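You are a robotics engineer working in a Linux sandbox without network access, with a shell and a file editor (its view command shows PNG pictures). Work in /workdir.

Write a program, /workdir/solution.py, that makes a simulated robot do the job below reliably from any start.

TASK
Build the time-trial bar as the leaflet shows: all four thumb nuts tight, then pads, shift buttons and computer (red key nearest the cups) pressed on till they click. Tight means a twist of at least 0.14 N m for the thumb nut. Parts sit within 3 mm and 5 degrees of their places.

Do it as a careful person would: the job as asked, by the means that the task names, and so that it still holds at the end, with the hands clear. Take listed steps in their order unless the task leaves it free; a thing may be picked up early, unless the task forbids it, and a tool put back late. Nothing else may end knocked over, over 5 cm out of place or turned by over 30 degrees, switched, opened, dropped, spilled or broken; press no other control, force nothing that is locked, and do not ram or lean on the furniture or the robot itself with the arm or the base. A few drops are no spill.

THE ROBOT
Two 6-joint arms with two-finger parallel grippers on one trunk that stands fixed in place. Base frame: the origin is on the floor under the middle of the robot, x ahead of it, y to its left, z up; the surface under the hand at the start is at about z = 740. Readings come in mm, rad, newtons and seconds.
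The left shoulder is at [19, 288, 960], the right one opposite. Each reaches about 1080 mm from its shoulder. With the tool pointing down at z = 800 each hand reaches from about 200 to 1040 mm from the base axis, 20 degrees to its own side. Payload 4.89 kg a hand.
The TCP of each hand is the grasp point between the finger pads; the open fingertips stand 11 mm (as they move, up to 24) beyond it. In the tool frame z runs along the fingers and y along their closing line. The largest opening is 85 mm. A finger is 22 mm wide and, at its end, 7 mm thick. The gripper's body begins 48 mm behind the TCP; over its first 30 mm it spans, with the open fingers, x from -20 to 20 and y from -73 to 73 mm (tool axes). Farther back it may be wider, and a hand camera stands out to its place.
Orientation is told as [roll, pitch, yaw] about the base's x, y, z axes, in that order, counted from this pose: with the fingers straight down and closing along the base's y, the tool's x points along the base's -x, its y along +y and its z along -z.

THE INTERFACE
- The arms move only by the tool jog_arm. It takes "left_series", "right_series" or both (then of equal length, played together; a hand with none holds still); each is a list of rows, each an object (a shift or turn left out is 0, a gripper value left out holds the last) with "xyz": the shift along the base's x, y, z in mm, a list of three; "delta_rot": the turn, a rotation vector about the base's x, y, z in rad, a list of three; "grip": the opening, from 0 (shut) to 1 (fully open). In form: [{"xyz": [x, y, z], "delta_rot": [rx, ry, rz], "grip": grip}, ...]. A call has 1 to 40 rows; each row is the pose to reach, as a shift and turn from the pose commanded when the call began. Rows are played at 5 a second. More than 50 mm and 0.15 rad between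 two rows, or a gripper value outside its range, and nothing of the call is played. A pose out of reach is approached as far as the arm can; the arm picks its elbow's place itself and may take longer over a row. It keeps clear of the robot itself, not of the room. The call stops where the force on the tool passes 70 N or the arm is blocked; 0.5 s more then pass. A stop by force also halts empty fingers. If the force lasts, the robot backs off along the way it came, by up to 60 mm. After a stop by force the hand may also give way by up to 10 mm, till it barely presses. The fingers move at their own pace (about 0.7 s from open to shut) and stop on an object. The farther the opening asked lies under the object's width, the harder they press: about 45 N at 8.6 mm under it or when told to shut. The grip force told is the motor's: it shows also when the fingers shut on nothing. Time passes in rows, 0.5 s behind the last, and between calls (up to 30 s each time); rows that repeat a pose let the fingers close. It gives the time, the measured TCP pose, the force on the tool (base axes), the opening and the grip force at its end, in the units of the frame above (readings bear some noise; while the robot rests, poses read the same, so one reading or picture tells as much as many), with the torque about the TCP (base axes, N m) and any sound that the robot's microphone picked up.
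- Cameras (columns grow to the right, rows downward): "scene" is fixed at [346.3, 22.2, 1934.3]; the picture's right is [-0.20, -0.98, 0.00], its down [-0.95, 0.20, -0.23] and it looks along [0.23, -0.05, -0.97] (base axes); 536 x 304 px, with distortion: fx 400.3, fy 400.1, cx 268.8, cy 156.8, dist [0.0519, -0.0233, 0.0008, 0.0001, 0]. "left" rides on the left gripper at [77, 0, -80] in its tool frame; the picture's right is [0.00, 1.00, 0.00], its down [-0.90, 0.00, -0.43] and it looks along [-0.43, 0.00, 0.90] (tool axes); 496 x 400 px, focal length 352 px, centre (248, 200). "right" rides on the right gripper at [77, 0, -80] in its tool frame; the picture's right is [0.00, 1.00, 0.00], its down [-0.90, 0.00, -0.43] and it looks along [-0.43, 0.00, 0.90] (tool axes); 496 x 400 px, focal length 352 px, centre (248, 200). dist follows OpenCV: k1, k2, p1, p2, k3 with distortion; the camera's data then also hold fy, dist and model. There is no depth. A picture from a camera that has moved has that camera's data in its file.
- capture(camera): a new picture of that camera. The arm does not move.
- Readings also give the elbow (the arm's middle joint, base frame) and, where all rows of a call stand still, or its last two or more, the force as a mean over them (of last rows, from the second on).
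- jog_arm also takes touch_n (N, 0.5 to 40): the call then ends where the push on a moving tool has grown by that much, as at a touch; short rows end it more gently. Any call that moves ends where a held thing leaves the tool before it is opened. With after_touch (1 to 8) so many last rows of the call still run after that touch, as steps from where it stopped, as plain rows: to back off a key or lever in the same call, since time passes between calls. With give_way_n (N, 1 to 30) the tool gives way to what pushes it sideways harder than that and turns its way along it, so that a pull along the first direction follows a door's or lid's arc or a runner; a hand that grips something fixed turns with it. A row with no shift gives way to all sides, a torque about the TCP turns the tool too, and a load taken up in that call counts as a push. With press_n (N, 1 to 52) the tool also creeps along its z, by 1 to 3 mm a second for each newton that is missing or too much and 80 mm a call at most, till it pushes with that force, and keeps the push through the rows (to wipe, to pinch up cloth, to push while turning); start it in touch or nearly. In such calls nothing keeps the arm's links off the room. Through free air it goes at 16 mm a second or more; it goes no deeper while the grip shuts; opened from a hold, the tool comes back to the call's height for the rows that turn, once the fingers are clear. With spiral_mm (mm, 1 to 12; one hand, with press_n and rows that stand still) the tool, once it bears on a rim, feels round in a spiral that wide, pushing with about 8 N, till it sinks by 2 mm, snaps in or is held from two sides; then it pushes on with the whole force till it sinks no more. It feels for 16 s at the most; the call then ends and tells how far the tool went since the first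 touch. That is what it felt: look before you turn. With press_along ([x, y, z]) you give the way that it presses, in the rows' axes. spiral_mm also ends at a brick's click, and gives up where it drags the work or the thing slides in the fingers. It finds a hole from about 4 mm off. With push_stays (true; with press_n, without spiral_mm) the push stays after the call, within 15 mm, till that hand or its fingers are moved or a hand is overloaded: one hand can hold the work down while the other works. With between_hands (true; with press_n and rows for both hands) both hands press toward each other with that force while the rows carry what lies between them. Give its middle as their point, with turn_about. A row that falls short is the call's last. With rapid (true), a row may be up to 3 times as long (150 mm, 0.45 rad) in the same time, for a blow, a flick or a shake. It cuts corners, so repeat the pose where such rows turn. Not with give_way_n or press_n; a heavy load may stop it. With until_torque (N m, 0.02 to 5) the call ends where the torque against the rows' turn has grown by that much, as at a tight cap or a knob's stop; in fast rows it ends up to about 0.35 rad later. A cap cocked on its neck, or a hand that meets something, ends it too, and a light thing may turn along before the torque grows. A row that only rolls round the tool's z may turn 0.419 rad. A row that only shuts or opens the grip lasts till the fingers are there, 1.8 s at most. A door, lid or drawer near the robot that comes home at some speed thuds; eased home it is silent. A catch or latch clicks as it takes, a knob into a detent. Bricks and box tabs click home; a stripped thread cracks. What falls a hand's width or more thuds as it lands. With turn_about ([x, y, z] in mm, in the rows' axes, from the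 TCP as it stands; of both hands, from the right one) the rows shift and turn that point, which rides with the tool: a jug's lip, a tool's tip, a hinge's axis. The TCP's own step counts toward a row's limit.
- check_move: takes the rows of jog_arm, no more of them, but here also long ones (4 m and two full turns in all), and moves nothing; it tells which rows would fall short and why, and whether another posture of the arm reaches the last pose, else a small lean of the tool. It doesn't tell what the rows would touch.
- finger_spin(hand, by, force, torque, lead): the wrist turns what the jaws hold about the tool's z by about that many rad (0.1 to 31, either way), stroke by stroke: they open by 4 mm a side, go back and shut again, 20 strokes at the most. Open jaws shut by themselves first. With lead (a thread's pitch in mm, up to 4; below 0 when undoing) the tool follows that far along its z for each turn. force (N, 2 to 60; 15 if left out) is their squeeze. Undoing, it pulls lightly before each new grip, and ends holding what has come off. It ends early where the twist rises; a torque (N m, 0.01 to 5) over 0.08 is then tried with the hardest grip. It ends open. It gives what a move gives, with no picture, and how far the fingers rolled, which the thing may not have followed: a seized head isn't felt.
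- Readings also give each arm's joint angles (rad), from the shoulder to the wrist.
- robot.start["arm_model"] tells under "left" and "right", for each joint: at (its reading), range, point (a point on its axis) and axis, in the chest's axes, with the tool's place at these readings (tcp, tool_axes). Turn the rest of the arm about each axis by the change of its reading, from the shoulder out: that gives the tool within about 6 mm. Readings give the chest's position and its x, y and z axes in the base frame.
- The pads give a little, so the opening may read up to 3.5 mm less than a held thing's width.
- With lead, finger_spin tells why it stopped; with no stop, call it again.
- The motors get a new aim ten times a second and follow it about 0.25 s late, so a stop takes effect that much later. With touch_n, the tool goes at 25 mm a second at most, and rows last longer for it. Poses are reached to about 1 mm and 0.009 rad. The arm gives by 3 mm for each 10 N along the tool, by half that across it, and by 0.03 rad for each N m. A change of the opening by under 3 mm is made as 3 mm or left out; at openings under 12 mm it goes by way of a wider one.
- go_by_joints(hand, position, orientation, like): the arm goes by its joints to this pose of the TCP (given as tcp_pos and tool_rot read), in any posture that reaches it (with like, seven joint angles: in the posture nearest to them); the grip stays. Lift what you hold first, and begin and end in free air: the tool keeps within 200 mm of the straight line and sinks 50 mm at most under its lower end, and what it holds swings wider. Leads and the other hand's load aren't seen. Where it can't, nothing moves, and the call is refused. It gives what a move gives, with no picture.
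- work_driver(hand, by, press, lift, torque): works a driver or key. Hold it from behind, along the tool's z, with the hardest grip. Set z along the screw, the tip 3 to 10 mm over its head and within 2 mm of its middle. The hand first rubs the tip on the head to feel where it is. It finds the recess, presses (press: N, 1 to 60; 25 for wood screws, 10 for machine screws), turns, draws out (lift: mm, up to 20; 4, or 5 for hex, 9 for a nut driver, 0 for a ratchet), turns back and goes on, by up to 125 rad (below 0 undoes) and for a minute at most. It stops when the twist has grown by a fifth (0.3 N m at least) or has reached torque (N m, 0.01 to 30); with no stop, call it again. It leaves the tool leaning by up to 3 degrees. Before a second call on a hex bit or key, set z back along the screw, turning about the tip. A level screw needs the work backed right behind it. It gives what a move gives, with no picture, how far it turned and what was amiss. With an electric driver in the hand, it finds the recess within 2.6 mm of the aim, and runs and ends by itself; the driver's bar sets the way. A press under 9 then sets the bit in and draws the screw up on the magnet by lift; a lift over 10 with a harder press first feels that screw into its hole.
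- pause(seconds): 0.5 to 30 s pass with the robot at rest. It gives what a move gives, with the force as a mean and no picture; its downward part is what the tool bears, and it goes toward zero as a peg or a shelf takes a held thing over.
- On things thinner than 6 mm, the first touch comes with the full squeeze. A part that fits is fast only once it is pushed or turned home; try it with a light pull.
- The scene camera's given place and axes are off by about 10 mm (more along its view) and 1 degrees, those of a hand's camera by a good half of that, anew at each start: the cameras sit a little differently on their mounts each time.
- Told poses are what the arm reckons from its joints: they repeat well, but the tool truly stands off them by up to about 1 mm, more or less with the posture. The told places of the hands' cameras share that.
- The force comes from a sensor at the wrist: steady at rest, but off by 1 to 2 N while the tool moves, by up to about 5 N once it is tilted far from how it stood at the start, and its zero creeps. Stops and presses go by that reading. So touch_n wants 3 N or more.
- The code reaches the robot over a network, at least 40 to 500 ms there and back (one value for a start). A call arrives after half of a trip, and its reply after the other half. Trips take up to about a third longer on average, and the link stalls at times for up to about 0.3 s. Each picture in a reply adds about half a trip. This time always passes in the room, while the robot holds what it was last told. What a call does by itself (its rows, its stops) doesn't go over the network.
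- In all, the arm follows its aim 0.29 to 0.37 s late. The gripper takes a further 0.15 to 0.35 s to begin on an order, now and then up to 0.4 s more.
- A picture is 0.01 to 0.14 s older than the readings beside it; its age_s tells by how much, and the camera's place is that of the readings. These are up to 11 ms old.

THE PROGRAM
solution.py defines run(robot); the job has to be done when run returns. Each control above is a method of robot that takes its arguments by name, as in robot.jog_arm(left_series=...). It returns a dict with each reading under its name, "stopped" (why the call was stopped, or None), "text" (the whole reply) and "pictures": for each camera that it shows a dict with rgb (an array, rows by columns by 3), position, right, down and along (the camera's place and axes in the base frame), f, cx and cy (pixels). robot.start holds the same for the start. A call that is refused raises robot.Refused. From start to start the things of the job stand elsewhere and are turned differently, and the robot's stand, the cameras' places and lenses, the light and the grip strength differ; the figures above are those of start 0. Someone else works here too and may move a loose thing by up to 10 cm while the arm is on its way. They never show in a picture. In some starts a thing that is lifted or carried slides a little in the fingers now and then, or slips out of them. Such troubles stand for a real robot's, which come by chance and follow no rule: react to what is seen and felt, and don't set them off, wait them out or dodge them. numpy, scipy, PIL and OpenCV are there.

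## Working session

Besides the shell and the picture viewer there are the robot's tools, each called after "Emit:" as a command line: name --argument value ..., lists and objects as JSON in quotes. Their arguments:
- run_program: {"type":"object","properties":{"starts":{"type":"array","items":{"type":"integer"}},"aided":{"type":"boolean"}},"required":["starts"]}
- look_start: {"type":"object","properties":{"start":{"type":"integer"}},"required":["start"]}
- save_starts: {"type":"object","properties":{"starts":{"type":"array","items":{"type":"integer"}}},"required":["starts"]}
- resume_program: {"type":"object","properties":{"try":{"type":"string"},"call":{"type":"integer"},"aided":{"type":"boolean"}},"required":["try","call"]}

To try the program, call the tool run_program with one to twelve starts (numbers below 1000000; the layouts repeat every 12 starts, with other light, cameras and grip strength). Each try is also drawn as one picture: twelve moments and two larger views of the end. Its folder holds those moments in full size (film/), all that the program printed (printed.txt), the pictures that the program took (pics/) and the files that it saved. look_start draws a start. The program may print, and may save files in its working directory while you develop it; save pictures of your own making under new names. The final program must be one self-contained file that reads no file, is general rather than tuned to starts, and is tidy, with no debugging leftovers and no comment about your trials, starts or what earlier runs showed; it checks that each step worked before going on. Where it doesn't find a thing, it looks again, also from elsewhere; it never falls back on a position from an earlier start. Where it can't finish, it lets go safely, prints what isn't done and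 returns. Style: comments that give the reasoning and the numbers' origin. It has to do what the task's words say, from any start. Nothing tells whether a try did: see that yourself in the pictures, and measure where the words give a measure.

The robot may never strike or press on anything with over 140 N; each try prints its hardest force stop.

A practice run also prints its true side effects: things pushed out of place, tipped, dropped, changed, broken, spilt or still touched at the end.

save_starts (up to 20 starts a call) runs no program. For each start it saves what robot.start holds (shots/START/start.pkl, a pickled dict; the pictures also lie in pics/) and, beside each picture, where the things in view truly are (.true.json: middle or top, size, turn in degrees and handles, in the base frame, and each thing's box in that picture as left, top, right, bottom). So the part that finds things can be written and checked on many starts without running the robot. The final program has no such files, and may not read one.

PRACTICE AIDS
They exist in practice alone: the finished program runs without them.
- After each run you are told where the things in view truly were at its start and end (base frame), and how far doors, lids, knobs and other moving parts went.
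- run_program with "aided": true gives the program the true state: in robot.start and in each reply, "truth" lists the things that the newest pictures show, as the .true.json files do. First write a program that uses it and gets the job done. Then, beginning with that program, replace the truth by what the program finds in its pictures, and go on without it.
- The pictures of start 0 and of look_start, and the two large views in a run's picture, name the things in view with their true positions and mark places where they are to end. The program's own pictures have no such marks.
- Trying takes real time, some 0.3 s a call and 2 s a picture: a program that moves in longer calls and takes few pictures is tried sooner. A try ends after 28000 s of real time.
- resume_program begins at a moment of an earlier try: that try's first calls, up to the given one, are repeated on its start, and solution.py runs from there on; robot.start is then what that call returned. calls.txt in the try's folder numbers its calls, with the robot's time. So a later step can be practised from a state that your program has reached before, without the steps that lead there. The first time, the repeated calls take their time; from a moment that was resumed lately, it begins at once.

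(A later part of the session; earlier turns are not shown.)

```bash
cd /workdir && cat src/i_build.py
```

```text
# ---------------------------------------------------------------------------------------------
# Building
# ---------------------------------------------------------------------------------------------

TOUCH = 6.0             # N; the force reading wanders by 2 N while the tool moves
TIGHT = 0.22            # N m; half as much again as the 0.14 asked, for the sensor's error
PITCH = 1.0             # mm; the M6 thread
RUN_DOWN = 25.0         # rad; a nut has 5.5 mm or 35 rad to go, so one that stops sooner than this is jammed
BACK_OFF = 65.0         # mm that the hand draws back from a part that it has let go
EASY_REACH = 820.0      # up to this x a hand can turn and lean every way
ELBOW_ROOM = 90.0       # mm round a part within which another may be in the hand's way
ATTEMPTS = 15           # for one seat, with the fetching out of other parts that comes first


@dataclasses.dataclass
class Grasp:
    arm: Arm
    hold: Hold
    held: np.ndarray        # the part's pose in the tool frame
    opening: float
    way_in: list            # waypoints from the grasp outwards, for the empty hand
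    way_out: list           # the same for the hand with the part
    room: float


def release_gap(hold):
    """Openings under 12 mm are made by way of a wider one, which may not have room."""
    return max(hold.width + 6, 14)


def plan_grasp(space, kind, where, tool, hold, winding, least=2.0):
    """The grasp with the tool at this pose, or None if hand or part would not keep clear."""
    held, with_part = inv(tool) @ where, space.plus(kind.shape, where)
    for opening in (hold.width + 14, release_gap(hold) + 1):
        hand = Load(opening)
        room = min(with_part.room([tool], hand) + 0.5, space.room([tool], hand), space.room([tool], Load(hold.width)))
        if room > least and hand.over_table(tool) > least - 1.5 and space.posture([tool]) is not None:
            way_in, load = with_part.way_out(tool, hand, backwards(tool)), Load(hold.width, kind, held)
            way_out = way_in and (space.way_out(tool, load, lifts(tool)) or winding and space.wind_out(tool, load))
            if way_out:
                return Grasp(space.arm, hold, held, opening, way_in, way_out, room)
    return None


def best_grasp(spaces, kind, where, sequel=None, seating=False, winding=False):
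    """The plainest grasp, or None. sequel(arm, hold, held) gives the cost of what follows; None rules it out."""
    options = [(3 * (rank + space.arm.balks_near(tool)) + 4 * pitch + 0.3 * abs(wrap(yaw_of(tool) - np.pi)) + (not hold.seats),
                space, tool, hold)
               for rank, space in enumerate(spaces) for tool, hold, pitch in grasps(kind, where)
               if not seating or hold.seats and pitch <= kind.lean]
    best, least = None, np.inf
    for cost, space, tool, hold in sorted(options, key=lambda option: option[0]):
        if cost >= least:
            break
        grasp = plan_grasp(space, kind, where, tool, hold, winding)
        further = None if grasp is None else sequel(space.arm, hold, grasp.held) if sequel else 0
        if further is not None:
            if winding or not sequel:
                return grasp
            cost += further + 0.4 * max(0, 8 - grasp.room) + 0.5 * (len(grasp.way_out) > 1)
            if cost < least:
                best, least = grasp, cost
    return best


def pressure_points(kind, where):
    """Points on a part's top that lie well inside its footprint, so that a push doesn't tip it; the middle first."""
    skin = apply(where, kind.skin)
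    foot = skin[skin[:, 2] < skin[:, 2].min() + 1.5]
    middle, tops = (foot.min(0) + foot.max(0)) / 2, []
    for place in [middle, *(0.3 * middle + 0.7 * foot[np.argmax(foot[:, :2] @ way)] for way in circle(1, n=8))]:
        column = place + np.outer(np.arange(100, 0, -0.5), (0, 0, 1))
        inside = column[kind.shape.distance(apply(inv(where), column), 1.0) < 0]
        if len(inside) and all(norm(inside[0] - top) > 8 for top in tops):
            tops.append(inside[0])
    return tops


class Slide(NamedTuple):
    """A move of the shut fingertips that takes a part along."""
    arm: Arm
    outside: np.ndarray     # the tool's pose in free air
    start: np.ndarray       # and just short of the part
    by: np.ndarray
    back: np.ndarray        # the shift that takes the hand out again
    on_top: bool            # whether they press on its top, or else push it from behind


def plan_slide(spaces, kind, where):
    """How a part can be slid to where there is room to pinch it, or None."""
    hand, points, middle = Load(0), apply(where, kind.skin), middle_of(kind.shape, where)
    all_axes = leanings((0, 20, -20, 35, -35, 45, -45, 52, -52, 60, 65), 10)
    need = min(2.0, spaces[0].distance(points, 3) - 0.5)

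    def usable(tools):
        tools = [tool for tool in tools if hand.over_table(tool) > 1.5 and spaces[0].room([tool], hand) > 3]
        options = [(space, tool) for tool in tools for space in spaces if space.posture([tool]) is not None]
        return sorted(options, key=lambda option: option[0].arm.balks_near(option[1]))

    @functools.cache
    def behind(angle):
        # The end of a leaning finger overhangs its lowest corner by up to 16 mm.
        way = heading(angle)
        point = np.r_[(middle + way * (((points - middle) @ way).min() - 16))[:2], TABLE_Z + 2.5]
        return usable(touching(point, axes) for axes in all_axes if axes[:, 2] @ way > 0.7)

    def slides(on_top, angle, by):
        for space, tool in above if on_top else behind(angle):
            start = shifted(tool, (0, 0, 3 * on_top))
            way_in = (space.clear(tool, shifted(tool, by), hand, 3) and space.plus(kind.shape, where).room([start], hand) > 1
                      and space.way_out(start, hand, backwards(tool)))
            way_out = way_in and space.way_out(shifted(start, by), hand, [[(0, 0, 25)], *backwards(tool)])
            if way_out:
                yield Slide(space.arm, way_in[-1], start, by, (way_out[-1] - shifted(start, by))[:3, 3], on_top)

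    above = usable(touching(top, axes) for top in pressure_points(kind, where) for axes in all_axes)
    # The shortest way, and rather towards the robot. The part may lag behind the fingers, so two
    # thirds of the way should do as well. The last resort is any move at all, and a fresh look.
    for shares, on_top in itertools.product(((0.67, 1), (1,), ()), (True, False)):
        lengths = (25, 45, 70, 110, 160) if shares else (70, 45, 35, 25)
        for length, angle in itertools.product(lengths, sorted(range(0, 360, 15), key=lambda a: abs(a - 180))):
            by = length * heading(angle)
            if all(spaces[0].distance(points + s * by, 3) >= need for s in np.linspace(0, 1, 16)):
                slide = next(slides(on_top, angle, by), None)
                if slide and all(best_grasp(spaces, kind, shifted(where, s * by)) for s in shares):
                    return slide
    return None


class Builder(Lookout):
    def __init__(self, robot):
        super().__init__(robot)
        self.carried = None     # the part in the hand and its grasp
        self.taken = None       # that part's pose in the tool frame as it was picked up

    # ---- Choosing ----

    def seat_turn(self, arm, kind, seat, hold, held):
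        """The turn of the seat at which the hand fits best, with its cost; None if there is none."""
        space = self.scene.space_with(arm, [(k, s) for k in KINDS[:KINDS.index(kind) + 1] for s in k.seats if s is not seat])
        options = []
        for turned in kind.alike(seat):
            tool = arm.stand @ turned @ inv(held)
            # With the camera on the robot's side the studs and the holes show best.
            options.append((abs(wrap(yaw_of(tool) - np.pi)), turned, tool))
        for cost, turned, tool in sorted(options, key=lambda option: option[0]):
            over = shifted(tool, (0, 0, kind.hover - seat[2, 3]))
            # The fingers fit between pad and cup with 1 mm to spare, so no room is asked for.
            if (space.posture([over, tool, tool @ pose((0, 0, -BACK_OFF))]) is not None
                    and space.room([tool], Load(release_gap(hold))) > -1):
                return cost, turned
        return None

    def seating_grasp(self, kind, seat, spaces, where):
        def sequel(arm, hold, held):
            turn = self.seat_turn(arm, kind, seat, hold, held)
            return 2 * turn[0] if turn else None
        return best_grasp(spaces, kind, where, sequel, seating=True) if tilt_of(where) < 0.1 else None

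    def spaces(self, part):
        return [self.scene.space(arm, part) for arm in self.arms_for(part.middle)]

    def shut_in(self, part, also=()):
        """Whether the bar, as built and with these seats filled too, leaves no way to pinch the part."""
        filled = [(p.kind, p.seat) for p in self.scene.parts if p.seat is not None] + list(also)
        return best_grasp([self.scene.space_with(arm, filled) for arm in self.arms_for(part.middle)], part.kind, part.pose) is None

    def spots(self, part, near, blocked=None):
        """Some upright poses on free table from which the part will be easy to take, the nearest first.

        They are well away from the other part, if one is blocked by it.
        """
        scene, kind, arm = self.scene, part.kind, self.arms[0]
        space = scene.space(arm, part)
        low, high = scene.low + 60, np.minimum(scene.high - 60, (EASY_REACH, np.inf))
        places = grid(*(np.arange(a, b, 30) for a, b in zip(low, high)))
        # The ground round the bar is kept free, as the hand needs it.
        offset = abs(apply(inv(arm.stand), level(places, TABLE_Z))[:, :2] - (50, 0))
        places = places[np.any(offset > (170, 260), axis=1) & (offset[:, 1] < 450)]
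        seat = next(s for s in kind.seats if not any(p.seat is s for p in scene.parts))
        found, tried = [], 0
        for x, y in places[norm(places - near[:2]).argsort()]:
            for yaw in np.arange(0, 2 * np.pi / kind.symmetry, np.pi / 4):
                where = flat(x, y, TABLE_Z, yaw) @ pose((-kind.shape.bounds[:, 0].mean(), 0, 0))
                points = apply(where, kind.skin)
                if (np.all(points[:, :2] > low - 20) and space.distance(points, 31) > 30
                        and (blocked is None or blocked.distance(points) > ELBOW_ROOM + 10)):
                    tried += 1
                    spaces = [scene.space_ahead(each, part) for each in self.arms_for(where[:3, 3])]
                    if self.seating_grasp(kind, seat, spaces, where):
                        found.append(where)
            if len(found) >= ROUND / kind.symmetry + 2 or tried > 100:
                break
        return found

    def spot_for(self, arm, part, spots, hold, held):
        """The tool pose that sets the part down on the first spot where the hand fits, or None.

        A fallen part that the hand can't stand upright is turned as far as it goes, and left to topple.
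        """
        kind, space = part.kind, self.scene.space(arm, part)
        hand, load = Load(release_gap(hold) + 4), Load(hold.width, kind, held)
        # How far, and about which of its own axes, the part's underside is turned from the fingers' direction.
        askew, axis = np.arccos(np.clip(-held[2, 2], -1, 1)), unit(np.cross((0, 0, -1), held[2, :3]))
        for tilt in np.unique(np.maximum(askew - np.radians((60, 48, 36, 24)), 0))[:None if part.fell else 1]:
            rest = kind.lying(Rotation.from_rotvec(tilt * axis).apply((0, 0, -1)))
            for spot in spots:
                tools = [where @ rest @ inv(held) for where in kind.alike(spot)]
                for tool in sorted(tools, key=lambda tool: gap_between(arm.aim, tool)[1]):
                    # Where the part has been turned over or has slid, the fingers may touch down first by a little.
                    if (hand.over_table(tool) > -8 and space.posture([tool]) is not None
                            and min(space.room([tool], hand), space.room([tool], load)) > 8
                            and space.way_out(tool, load, [[(0, 0, 50)]])
                            and space.way_out(tool, hand, backwards(tool)[:1])):
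                        return tool
        return None

    # ---- Taking and setting down ----

    def load(self):
        part, grasp = self.carried
        return Load(grasp.hold.width, part.kind, grasp.held)

    def check_hold(self):
        part, grasp = self.carried
        if not grasp.hold.fits(grasp.arm.gap):
            raise Trouble(f"the {part.kind.name} is not in the fingers as it should be")

    def reach_in(self, arm, outside, tool, opening):
        """Takes the hand to a pose in free air, then slowly on. Returns the force read in free air."""
        if not self.go(arm, outside, Load(opening), NEAR / 2):
            raise Trouble(f"there is no way for the {arm.name} hand")
        # The arm doesn't act on the last mm of a move, so it settles from a little way off.
        arm.travel([outside @ pose((3, 3, 0), (0, 0, 0.03))] + [outside] * 3)
        if not arm.reaches([tool]):
            raise Trouble(f"the {arm.name} hand can't reach in")
        free = arm.read("force")
        if arm.play(arm.rows_through([tool], 5), touch_n=TOUCH):
            arm.relax(free)
            if gap_between(tool, arm.tool)[0] > 2.5:
                arm.travel(arm.rows_through([outside], 8))
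                # One of the parts round about may have been moved.
                for part in self.scene.loose():
                    if norm(part.middle - tool[:3, 3]) < 170 + part.kind.radius:
                        self.inspect(arm, part)
                raise Trouble(f"the {arm.name} hand met something on its way in")
        return free

    def take(self, part, grasp):
        """Picks the part up. Returns False, with nothing touched, if a close look calls for a new plan."""
        arm, kind = grasp.arm, part.kind
        arm.balks.append(part.pose @ inv(grasp.held))       # till the fingers have shut on the part
        if not self.inspect(arm, part, grasp.way_in[-1]):
            return False
        tool = part.pose @ inv(grasp.held)
        grasp = plan_grasp(self.scene.space(arm, part), kind, part.pose, tool, grasp.hold, winding=True, least=1.2)
        if grasp is None:
            return False
        note("  take", kind.name, arm.name, grasp.hold, "tilt", np.degrees(np.pi - tilt_of(tool)), "room", grasp.room, len(grasp.way_out))
        free = self.reach_in(arm, grasp.way_in[-1], tool, grasp.opening)
        arm.grip(0)
        note("  gripped", arm.gap, arm.read("grip_force"), arm.read("force") - free, inv(tool) @ arm.tool)
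        if not grasp.hold.fits(arm.gap):
            arm.grip(grasp.opening)
            arm.travel(arm.rows_through(grasp.way_in, 8))
            raise Trouble(f"the fingers didn't shut on the {kind.name}")
        arm.balks.pop()
        # The fingers centre the part; along them it stays where it lay.
        offset = (inv(tool) @ arm.tool)[:3, 3] * [1, 0, 1]
< truncated lines 272-324 >
...turns the part and its pose."""
        part, grasp = self.carried
        arm = grasp.arm
        arm.relax(free)
        where = arm.tool @ grasp.held
        arm.grip(max(arm.gap, release_gap(grasp.hold)))
        self.carried, part.held = None, False
        return part, where

    def draw_back(self, arm):
        arm.travel(arm.rows_through([arm.aim @ pose((0, 0, -25))], 8) + [arm.aim @ pose((0, 0, -BACK_OFF))])

    def set_down(self, spots):
        part, grasp = self.carried
        arm = grasp.arm
        tool = self.spot_for(arm, part, spots, grasp.hold, grasp.held)
        if tool is None:
            raise Trouble(f"there is no free spot for the {part.kind.name}")
        self.carry(shifted(tool, (0, 0, 50)))
        free = arm.read("force")
        arm.play([shifted(tool, (0, 0, z)) for z in (*range(45, 9, -5), *np.arange(8, -15, -1.5))], touch_n=4)
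        self.check_hold()
        part, where = self.let_go(free)
        note("  set down", where)
        if part.fell:
            part.lose(where[:3, 3])
        else:
            part.pose = flat(*where[:2, 3], TABLE_Z, yaw_of(where))
        self.draw_back(arm)

    def set_aside(self, part, winding=False, blocked=None):
        """Moves a part to where it is easy to take. Returns False if no hand can get at it."""
        spots = self.spots(part, part.middle, blocked)

        def tilt_left(arm, hold, held):
            tool = self.spot_for(arm, part, spots, hold, held)
            return None if tool is None else 15 * tilt_of(tool @ held)

        grasp = best_grasp(self.spaces(part), part.kind, part.pose, tilt_left, winding=winding)
        note("set aside", part.kind.name, part.pose, len(spots), grasp is not None)
        if grasp and self.take(part, grasp):
            self.set_down(spots)
        return grasp is not None

    def slide(self, part):
        """Slides a part out of a corner. Returns False if no fingertip can get at it."""
        plan = plan_slide(self.spaces(part), part.kind, part.pose)
        note("drag", part.kind.name, part.pose, plan and (plan[0].name, plan[2], plan[3], plan[5]))
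        if plan is None:
            return False
        arm, before = plan.arm, part.middle
        arm.balks.append(plan.start)        # if the part is still there next time, this way was no good
        if self.inspect(arm, part, plan.outside):
            outside, start = (shifted(tool, (part.middle - before) * [1, 1, 0]) for tool in (plan.outside, plan.start))
            free = self.reach_in(arm, outside, start, 0)
            if plan.on_top:
                arm.play([shifted(start, (0, 0, -z)) for z in range(1, 8)], touch_n=4)
            feel = {"press_n": 8, "press_along": [0, 0, -1]} if plan.on_top else {"touch_n": 2 * TOUCH}
            arm.play([arm.aim] * 4 + arm.rows_through([shifted(arm.aim, plan.by)], 3), **feel)
            note("  dragged", inv(shifted(start, plan.by)) @ arm.tool, arm.read("force") - free, arm.reading["stopped"])
            part.pose, end = shifted(part.pose, plan.by), at_height(arm.aim, start[2, 3])
            arm.travel(arm.rows_through([end, shifted(end, plan.back)], 6))
        return True

    def work_free(self, part):
        """Does one thing towards making a part easy to take. Returns False if there is none."""
        if self.set_aside(part) or self.shut_in(part) and (self.set_aside(part, winding=True) or self.slide(part)):
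            return True
        gaps = {other: part.distance(apply(other.pose, other.kind.skin)) for other in self.scene.loose() if other is not part}
        return (any(self.set_aside(other, blocked=part) for other in sorted(gaps, key=gaps.get) if gaps[other] < ELBOW_ROOM)
                or self.slide(part))

    # ---- Mounting ----

    def line_up(self, seat, turned):
        """Brings the part 3 mm over its entry, by pictures that show it together with the stand."""
        part, grasp = self.carried
        arm, kind, stand = grasp.arm, part.kind, grasp.arm.stand
        over, planned = at_height(turned, kind.entry + 3), grasp.held
        for look in range(4):
            view = self.measure_hold()
            others = [(kind.shape, view.tool @ grasp.held)] + self.scene.built(arm)[1:]
            stand = fit(STAND, arm.stand, [view], others, freedom=(1, 1, 0.5, 0.002, 0.002, 0.003), reaches=(4, 2, 1.5))[0]
            off = inv(stand @ over) @ view.tool @ grasp.held
            note("  line up", off, "stand", inv(arm.stand @ over) @ stand @ over)
            keep(view, [(kind.shape, view.tool @ grasp.held), (STAND, stand)], "lineup")
            if not close(planned, grasp.held, 3, 0.06) and self.seat_turn(arm, kind, seat, grasp.hold, grasp.held) is None:
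                raise Trouble(f"the {kind.name} has slid too far in the fingers")
            if look and norm(off[:2, 3]) < 0.4 and close(np.eye(4), off, 1.5, 0.02):
                break
            arm.exactly(stand @ over @ inv(grasp.held))
        return stand

    def height(self, stand):
        """How high the underside of the held part is on the stand."""
        grasp = self.carried[1]
        return (inv(stand) @ grasp.arm.tool @ grasp.held)[2, 3]

    def lower(self, stand, seat):
        """Lowers the part till it bears, feeling for the way in if it catches. Returns whether it is in."""
        part, grasp = self.carried
        arm, kind = grasp.arm, part.kind
        start, height = arm.aim, self.height(stand)
        # Slowly where it may meet something, as a stop takes 0.3 s.
        levels = [*np.arange(height - 1.3, kind.entry - 3, -1.3), *np.arange(kind.entry - 3, seat[2, 3] + 3, -4)]
        levels += [*np.arange(min(seat[2, 3] + 3, levels[-1] - 1.3), seat[2, 3] - 5, -1.3)]
        arm.play([shifted(start, (0, 0, z - height)) for z in levels], touch_n=TOUCH)
        self.check_hold()
        note("  lowered", self.height(stand) - seat[2, 3], arm.read("force"), arm.heard)
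        if self.height(stand) > seat[2, 3] + kind.proud or kind.fastening == "screw":
            arm.play([arm.aim] * 3, press_n=12, spiral_mm=3, press_along=[0, 0, -1])
            self.check_hold()
            note("  felt", self.height(stand) - seat[2, 3], arm.read("force"), arm.reading["stopped"], arm.heard)
        return self.height(stand) <= seat[2, 3] + kind.proud

    def spin(self, arm, way, torque):
        """Spins the nut between the fingers down (way 1) or up (-1). Returns why that ended, and how far it went."""
        rolled = 0.0
        for _ in range(5):
            reading = arm.call("finger_spin", hand=arm.name, by=31 * way, lead=PITCH * way, torque=torque)
            rolled += abs(reading["fingers rolled"])
            note("  spin", rolled, arm.tool[2, 3] - TABLE_Z, reading["stopped"], arm.heard)
            if reading["stopped"]:
                break
        return reading["stopped"] or "", rolled

    def screw_tight(self, arm):
        """Returns whether the nut came tight at the end of its thread. If not, it is in the fingers again."""
        why, rolled = self.spin(arm, 1, TIGHT)
        if "twist" in why and rolled > RUN_DOWN:
            return True
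        self.spin(arm, -1, 3 * TIGHT)
        arm.grip(0)
        self.check_hold()
        return False

    def press_till_click(self, arm, most):
        """Presses harder step by step, so that no more force is used than this fit needs."""
        def clicked():
            return "click" in arm.heard or "snap" in arm.heard

        for force in range(12, most + 1, 8):
            if not clicked():
                arm.play([arm.aim] * 6, press_n=force, press_along=[0, 0, -1])
                note("  press", force, self.height(arm.stand), arm.read("force"), arm.heard)
        return clicked()

    def press_home(self, free):
        """Returns whether the part has clicked in. If not, it is in the fingers again."""
        part, grasp = self.carried
        arm = grasp.arm
        # Push fits take up to 45 N, but the pinch slips at about that; the rest is done on the part's top.
        if self.press_till_click(arm, 36):
            return True
        arm.relax(free)
        pinch = arm.aim
        over = touching(apply(pinch @ grasp.held, (0, 0, part.kind.shape.bounds[-1, 2] + 4)), pinch[:3, :3])
        arm.move_fingers(release_gap(grasp.hold), over)
        arm.play([shifted(over, (0, 0, -z)) for z in range(1, 9)], touch_n=4)
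        if self.press_till_click(arm, 52):
            return True
        arm.travel(arm.rows_through([over], 5))
        arm.move_fingers(release_gap(grasp.hold), pinch)
        self.check_hold()
        return False

    def fasten(self, free):
        part, grasp = self.carried
        if part.kind.fastening == "screw":
            grasp.arm.relax(free)
            return self.screw_tight(grasp.arm)
        return part.kind.fastening == "stack" or self.press_home(free)

    def sits(self, arm, part):
        """Whether a part shows on its seat, from where the hand is or else from two other sides."""
        kind, where, views = part.kind, arm.stand @ part.seat, []
        for _ in range(3):
            views += self.look_at([arm], kind.shape, where, part, 200, views) if views else [arm.look()]
            belief, fitted = examine(kind.shape, where, views[-1:], self.scene.built(arm, part), (2, 2, 2, 0.02, 0.02, 0.03))
            note("  seated", belief, inv(where) @ fitted)
            keep(views[-1], [(kind.shape, fitted)], "seated")
            if belief > 0.25:
                return True
        return False

    def put_on(self, seat, turned):
        part, grasp = self.carried
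        arm, kind = grasp.arm, part.kind
        self.carry(arm.stand @ at_height(turned, kind.hover) @ inv(grasp.held))
        for _ in range(3):
            stand = self.line_up(seat, turned)
            free, arm.heard = arm.read("force"), ""
            if self.lower(stand, turned) and self.fasten(free):
                break
            arm.relax(free)
            arm.travel(arm.rows_through([shifted(arm.aim, (0, 0, kind.entry + 8 - self.height(stand)))], 5))
        else:
            part.fell = True        # it may be the wrong way up, and is to be looked at afresh
            raise Trouble(f"the {kind.name} doesn't go home on its seat")
        note("  let go", inv(stand @ turned) @ arm.tool @ grasp.held)
        self.let_go(free)
        self.draw_back(arm)
        part.seat = seat
        if not self.sits(arm, part):
            part.seat, part.fell = None, True
            part.lose(arm.tool[:3, 3])
            raise Trouble(f"the {kind.name} doesn't show on its seat")

    def lift_clear(self, arm):
        """Takes the hand straight out and up, as a part that it has let fall may lie anywhere close by."""
        space, load = self.scene.space(arm), self.load() if self.carried else Load(arm.gap)
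        way = space.way_out(arm.aim, load, [[(0, 0, 0)]] + (lifts if self.carried else backwards)(arm.aim))
        top = way and space.rise(way[-1], load, OVERHEAD)
        if way and not close(arm.aim, top, 1, 0.01) and arm.reaches([*way, top]):
            arm.travel(arm.rows_through([*way, way[-1], top], 15))

    def recover(self):
        """Gets the hand free and empty after something went wrong."""
        arm = self.busy
        if self.carried:
            part, grasp = self.carried
            arm.grip(0)
            part.fell |= not grasp.hold.fits(arm.gap)
            grasp.hold = grasp.hold._replace(width=arm.gap)
            if arm.gap < SHUT:
                note("  DROPPED", part.kind.name, inv(arm.stand) @ arm.tool)
                part.lose(arm.tool[:3, 3])
                self.carried = None
        if arm:
            self.lift_clear(arm)
        if self.carried:
            self.set_down(self.spots(self.carried[0], arm.tool[:3, 3]))

    def mount(self, kind, seat):
        """One try at filling a seat, or at what has to be done first. Returns whether it is filled."""
        scene = self.scene
        for part in scene.missing():
            needed = part.kind is kind and not scene.loose(kind) and part.searches < 3
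            if part.pose is None and (part.last is not None or needed):
                self.hunt(part)
        if not scene.loose(kind):
            raise Trouble(f"no {kind.name} is to be found")
        place = apply(self.arms[0].stand, seat[:3, 3] * [1, 5, 1])
        parts = sorted(scene.loose(kind), key=lambda part: norm(part.middle - place))
        options = ((part, self.seating_grasp(kind, seat, self.spaces(part), part.pose)) for part in parts)
        part, grasp = next((option for option in options if option[1]), (parts[0], None))
        # What this step would shut in is fetched out while that can still be done.
        if any(self.shut_in(other, [(kind, seat)]) and self.work_free(other) for other in scene.loose() if other is not part):
            return False
        if grasp:
            turned = self.seat_turn(grasp.arm, kind, seat, grasp.hold, grasp.held)[1]
            if self.take(part, grasp):
                self.put_on(seat, turned)
        elif not any(self.work_free(each) for each in parts):
            # What is in the way may have been moved since it was seen.
            for part in parts:
                self.inspect(self.arms_for(part.middle)[0], part)
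            raise Trouble(f"no hand can get at the {kind.name}")
        return part.seat is seat

    def fill(self, kind, seat):
        for _ in range(ATTEMPTS):
            try:
                self.recover()
                if self.mount(kind, seat):
                    return
            except Trouble as trouble:
                print(f"Trying again: {trouble}.")
                note("  TROUBLE", trouble, self.busy and (self.busy.tool, self.busy.gap, self.busy.read("force")))
        raise Trouble(f"the {kind.name} could not be mounted")

    def build(self):
        self.survey()
        for kind in KINDS:
            for seat in kind.seats:
                if not any(part.seat is seat for part in self.scene.parts):
                    note("STEP", kind.name, seat[:3, 3])
                    checkpoint(self)
                    self.fill(kind, seat)

    def put_down_here(self):
        """The last resort for a part in the hand: straight down till it bears."""
        if self.carried:
            free = self.busy.read("force")
            self.busy.play(self.busy.rows_through([at_height(self.busy.aim, TABLE_Z)], 4), touch_n=4)
            self.let_go(free)
            self.draw_back(self.busy)

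    def withdraw(self):
        if self.busy:
            self.park(self.busy)


def run(robot):
    builder = Builder(robot)
    for stage in (builder.build, builder.recover, builder.put_down_here, builder.withdraw):
        try:
            stage()
        except Trouble as trouble:
            print(f"Given up: {trouble}.")
    left = [part.kind.name for part in builder.scene.parts if part.seat is None]
    print(f"Not mounted: {', '.join(left)}." if left else "The bar is built.")
```

```bash
cd /workdir && sed -n 270,327p src/i_build.py; cat dry.py; (time timeout 560 python3 dry.py 8 0 2>&1 | tail -30)
```

```text
        # The fingers centre the part; along them it stays where it lay.
        offset = (inv(tool) @ arm.tool)[:3, 3] * [1, 0, 1]
        self.taken = grasp.held = shifted(grasp.held, -offset)
        self.carried, part.held = (part, grasp), True
        part.fell, part.pose, part.searches = tilt_of(part.pose) > 0.1, None, 0
        # Corners are held for a moment, or the lagging arm would cut them.
        way = [shifted(corner, arm.aim[:3, 3] - tool[:3, 3]) for corner in grasp.way_out for _ in range(3)]
        arm.travel(arm.rows_through(way[:-2], 8))
        self.check_hold()
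        return True

    def carry(self, goal):
        part, grasp = self.carried
        if not self.go(grasp.arm, goal, self.load(), NEAR / 2):
            raise Trouble(f"there is no way to carry the {part.kind.name}")
        self.check_hold()

    def measure_hold(self):
        """Looks how the part sits in the fingers, where it may have slid. Returns the view."""
        part, grasp = self.carried
        view, kind = grasp.arm.look(), part.kind
        pinch = pose(apply(self.taken, grasp.hold.centre))

        def match(slide, freedom, about, reach):
            where, matches = fit(kind.shape, view.tool @ pinch @ slide @ inv(pinch) @ self.taken, [view],
                                 freedom=freedom, reaches=(reach, 0.6 * reach, 3, 2, 2), about=about)
            return support(matches), inv(view.tool) @ where

        # One picture hardly tells the distance of a small part, but the table has fixed its height.
        firm, grasp.held = match(np.eye(4), (1.5, 1.5, 0.15, 0.01, 0.01, 0.02), pose(grasp.hold.centre), 6)
        note("  held", firm, inv(self.taken) @ grasp.held)
        # Given more freedom, any shape matches a little better; only a clear gain tells of a slide.
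        bar, best = firm + (0.15 if gap_between(self.taken, grasp.held)[0] < 2 else -0.05), 0.0
        if bar > 0.95:
            return view
        # The pads leave a part free only in their own plane.
        for x, z, pitch in grid((0, -8, 8), (0, 5, 10), (0, -0.15, 0.15, -0.35, 0.35)):
            belief, held = match(pose((x, 0, z), (0, pitch, 0)), (10, 1, 10, 0.01, 0.3, 0.015), inv(self.taken) @ pinch, 10)
            if belief > max(best, bar):
                best, grasp.held = belief, held
            if best > 0.8:
                break
        if best:
            note("  SLID", best, inv(pinch) @ grasp.held @ inv(self.taken) @ pinch)
            keep(view, [(kind.shape, view.tool @ grasp.held)], "slid")
        if max(best, firm) < 0.5:
            grasp.held = self.taken
            raise Trouble(f"the {kind.name} can't be made out in the fingers")
        slide, self.taken = gap_between(self.taken, grasp.held)[0], grasp.held
        if kind.symmetry == ROUND and slide > 2:
            raise Trouble(f"the {kind.name} has slid in the fingers")
        return view

    def let_go(self, free):
        """Opens the fingers just enough and draws them back. Returns the part and its pose."""
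        part, grasp = self.carried
        arm = grasp.arm
        arm.relax(free)
# kinematic dry run with routes, from the first checkpoint of a run
from sv import *
import dev,sys
WORLDS={0:('024_start24',64),1:('024_start25',66),2:('024_start38',67),3:('024_start27',65),4:('024_start40',62),5:('025_start29',67),6:('025_start30',63),7:('025_start31',64),8:('024_start32',65),9:('024_start45',62),10:('024_start46',62),11:('025_start35',79)}
def setarm(arm,T,gap=None,near=None):
    q=arm.solve(T,near);r=dict(arm.reading);j=np.array(r[arm.name+'_joint angles'],float)
    assert q is not None,fmt(T)
    j[arm.turning]=q;r[arm.name+'_joint angles']=j;r[arm.name+'_tcp_pos']=T[:3,3];r[arm.name+'_tool_rot']=Rotation.from_matrix(T[:3,:3]@DOWN).as_euler('xyz');r['stopped']=None
    if gap is not None: r[arm.name+'_finger_gap']=gap
    arm.reading=r;arm.aim=T;arm.tcp_bias=np.zeros(3)
def kinematic(b,verbose=False):
    st=dict(rows=0,detours=0,none=0);b.st=st
    def note(*a):
        if 'detour' in a[0]: st['detours']+=1;st['none']+=a[1] is None
        if verbose or 'TROUBLE' in a[0] or 'drag' in a[0]: print('   ',*map(dev._f,a),flush=True)
    dev.note=note;dev.checkpoint=lambda b:None;dev.keep=lambda *a:None
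    for arm in b.arms:
        def play(poses,arm=arm,**o):
            for p in poses: setarm(arm,p,None,arm.joints)
            st['rows']+=len(poses)
        def grip(g,arm=arm): arm.reading=dict(arm.reading);arm.reading[arm.name+'_finger_gap']=g or b.width
        arm.play=play;arm.grip=grip;arm.reaches=lambda r:True;arm.look=lambda arm=arm:Sight(arm,arm.tool,arm.gap);arm.relax=lambda f:None
        setarm(arm,tool_down((300,280*arm.side,1200)),85)
    b.busy=None;b.width=0
    for arm in b.arms: b.park(arm)
    def inspect(arm,part,first=None):
        if not b.look_at(b.arms[::arm.side],part.kind.shape,part.pose,part,220,[],first): raise Trouble('no look')
        return True
    take=b.take
    def take2(p,g):
        b.width=g.hold.width
        if g.room<4 or len(g.way_out)>1 or not g.hold.seats or tilt_of(g.held)<2.8 or g.arm is not b.arms_for(p.middle)[0]: print(f'[{p.kind.name} {g.arm.name} {np.round(g.hold.centre).tolist()} t{180-deg(tilt_of(p.pose@inv(g.held))):.0f} r{g.room:.1f}]',end='',flush=True)
        return take(p,g)
    def put_on(seat,turned):
        p,g=b.carried;b.carry(g.arm.stand@at_height(turned,p.kind.hover)@inv(g.held));g.arm.play([g.arm.stand@turned@inv(g.held)]);b.let_go(0);b.draw_back(g.arm);p.seat=seat;print('.',end='',flush=True)
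    def set_down(spots):
        p,g=b.carried;T=b.spot_for(g.arm,p,spots,g.hold,g.held)
        if T is None: raise Trouble('no spot')
        b.carry(shifted(T,(0,0,50)));g.arm.play([T]);p,w=b.let_go(0);p.pose=w;b.draw_back(g.arm);print('>',end='',flush=True)
    b.inspect,b.take,b.put_on,b.set_down=inspect,take2,put_on,set_down;b.survey=lambda:None
    return b
if __name__=='__main__':
  for n in map(int,sys.argv[1:]):
    b=kinematic(runworld(*WORLDS[n]));t0=time.time();print('==',n,'missing',len(b.scene.missing()),'park',b.arms[0].aim[:3,3],b.scene.high,flush=True)
    v=b.inner_views();print(len(v),len(b.outer_views()),b.st,end=' ')
    try: b.build();b.withdraw()
    except Trouble as e: print('FAIL',e)
    print('   t',round(time.time()-t0),b.st,flush=True)
== 8 missing 0 park [ 300.  280. 1200.] [1032.5  512.5]
13 6 {'rows': 235, 'detours': 0, 'none': 0}     drag red riser [ 666.53 -230.54  740.04] [-0.   -0.04 77.27] right [ 676.49 -218.6   784.68] [180.  60.  50.] [ -6.47 -24.15   0.  ] True
      dragged [6.06 0.   3.5 ] [-0.  0. -0.] [0. 0. 0.] None
.[red riser right [-25.0, 0.0, 10.0] t58 r2.3]>....[extension right [38.0, 0.0, 6.0] t12 r3.5].[extension left [172.0, 0.0, 70.0] t36 r7.6]>......[thumb nut left [0, 0, 7] t36 r5.3]>....[shift button left [0, 0, 15] t24 r7.5]..   t 41 {'rows': 2199, 'detours': 9, 'none': 0}
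== 0 missing 0 park [ 300.  450. 1200.] [1087.5  560. ]
14 6 {'rows': 338, 'detours': 1, 'none': 0} .....[extension left [172.0, 0.0, 70.0] t0 r7.6]>.[extension right [172.0, 0.0, 70.0] t0 r7.6]>..[cup left [0.0, 39.0, 15.0] t28 r5.3]>....[thumb nut right [0, 0, 7] t48 r5.8]>......   t 32 {'rows': 2216, 'detours': 4, 'none': 0}
real	1m13.273s
user	1m13.352s
sys	0m0.065s
```

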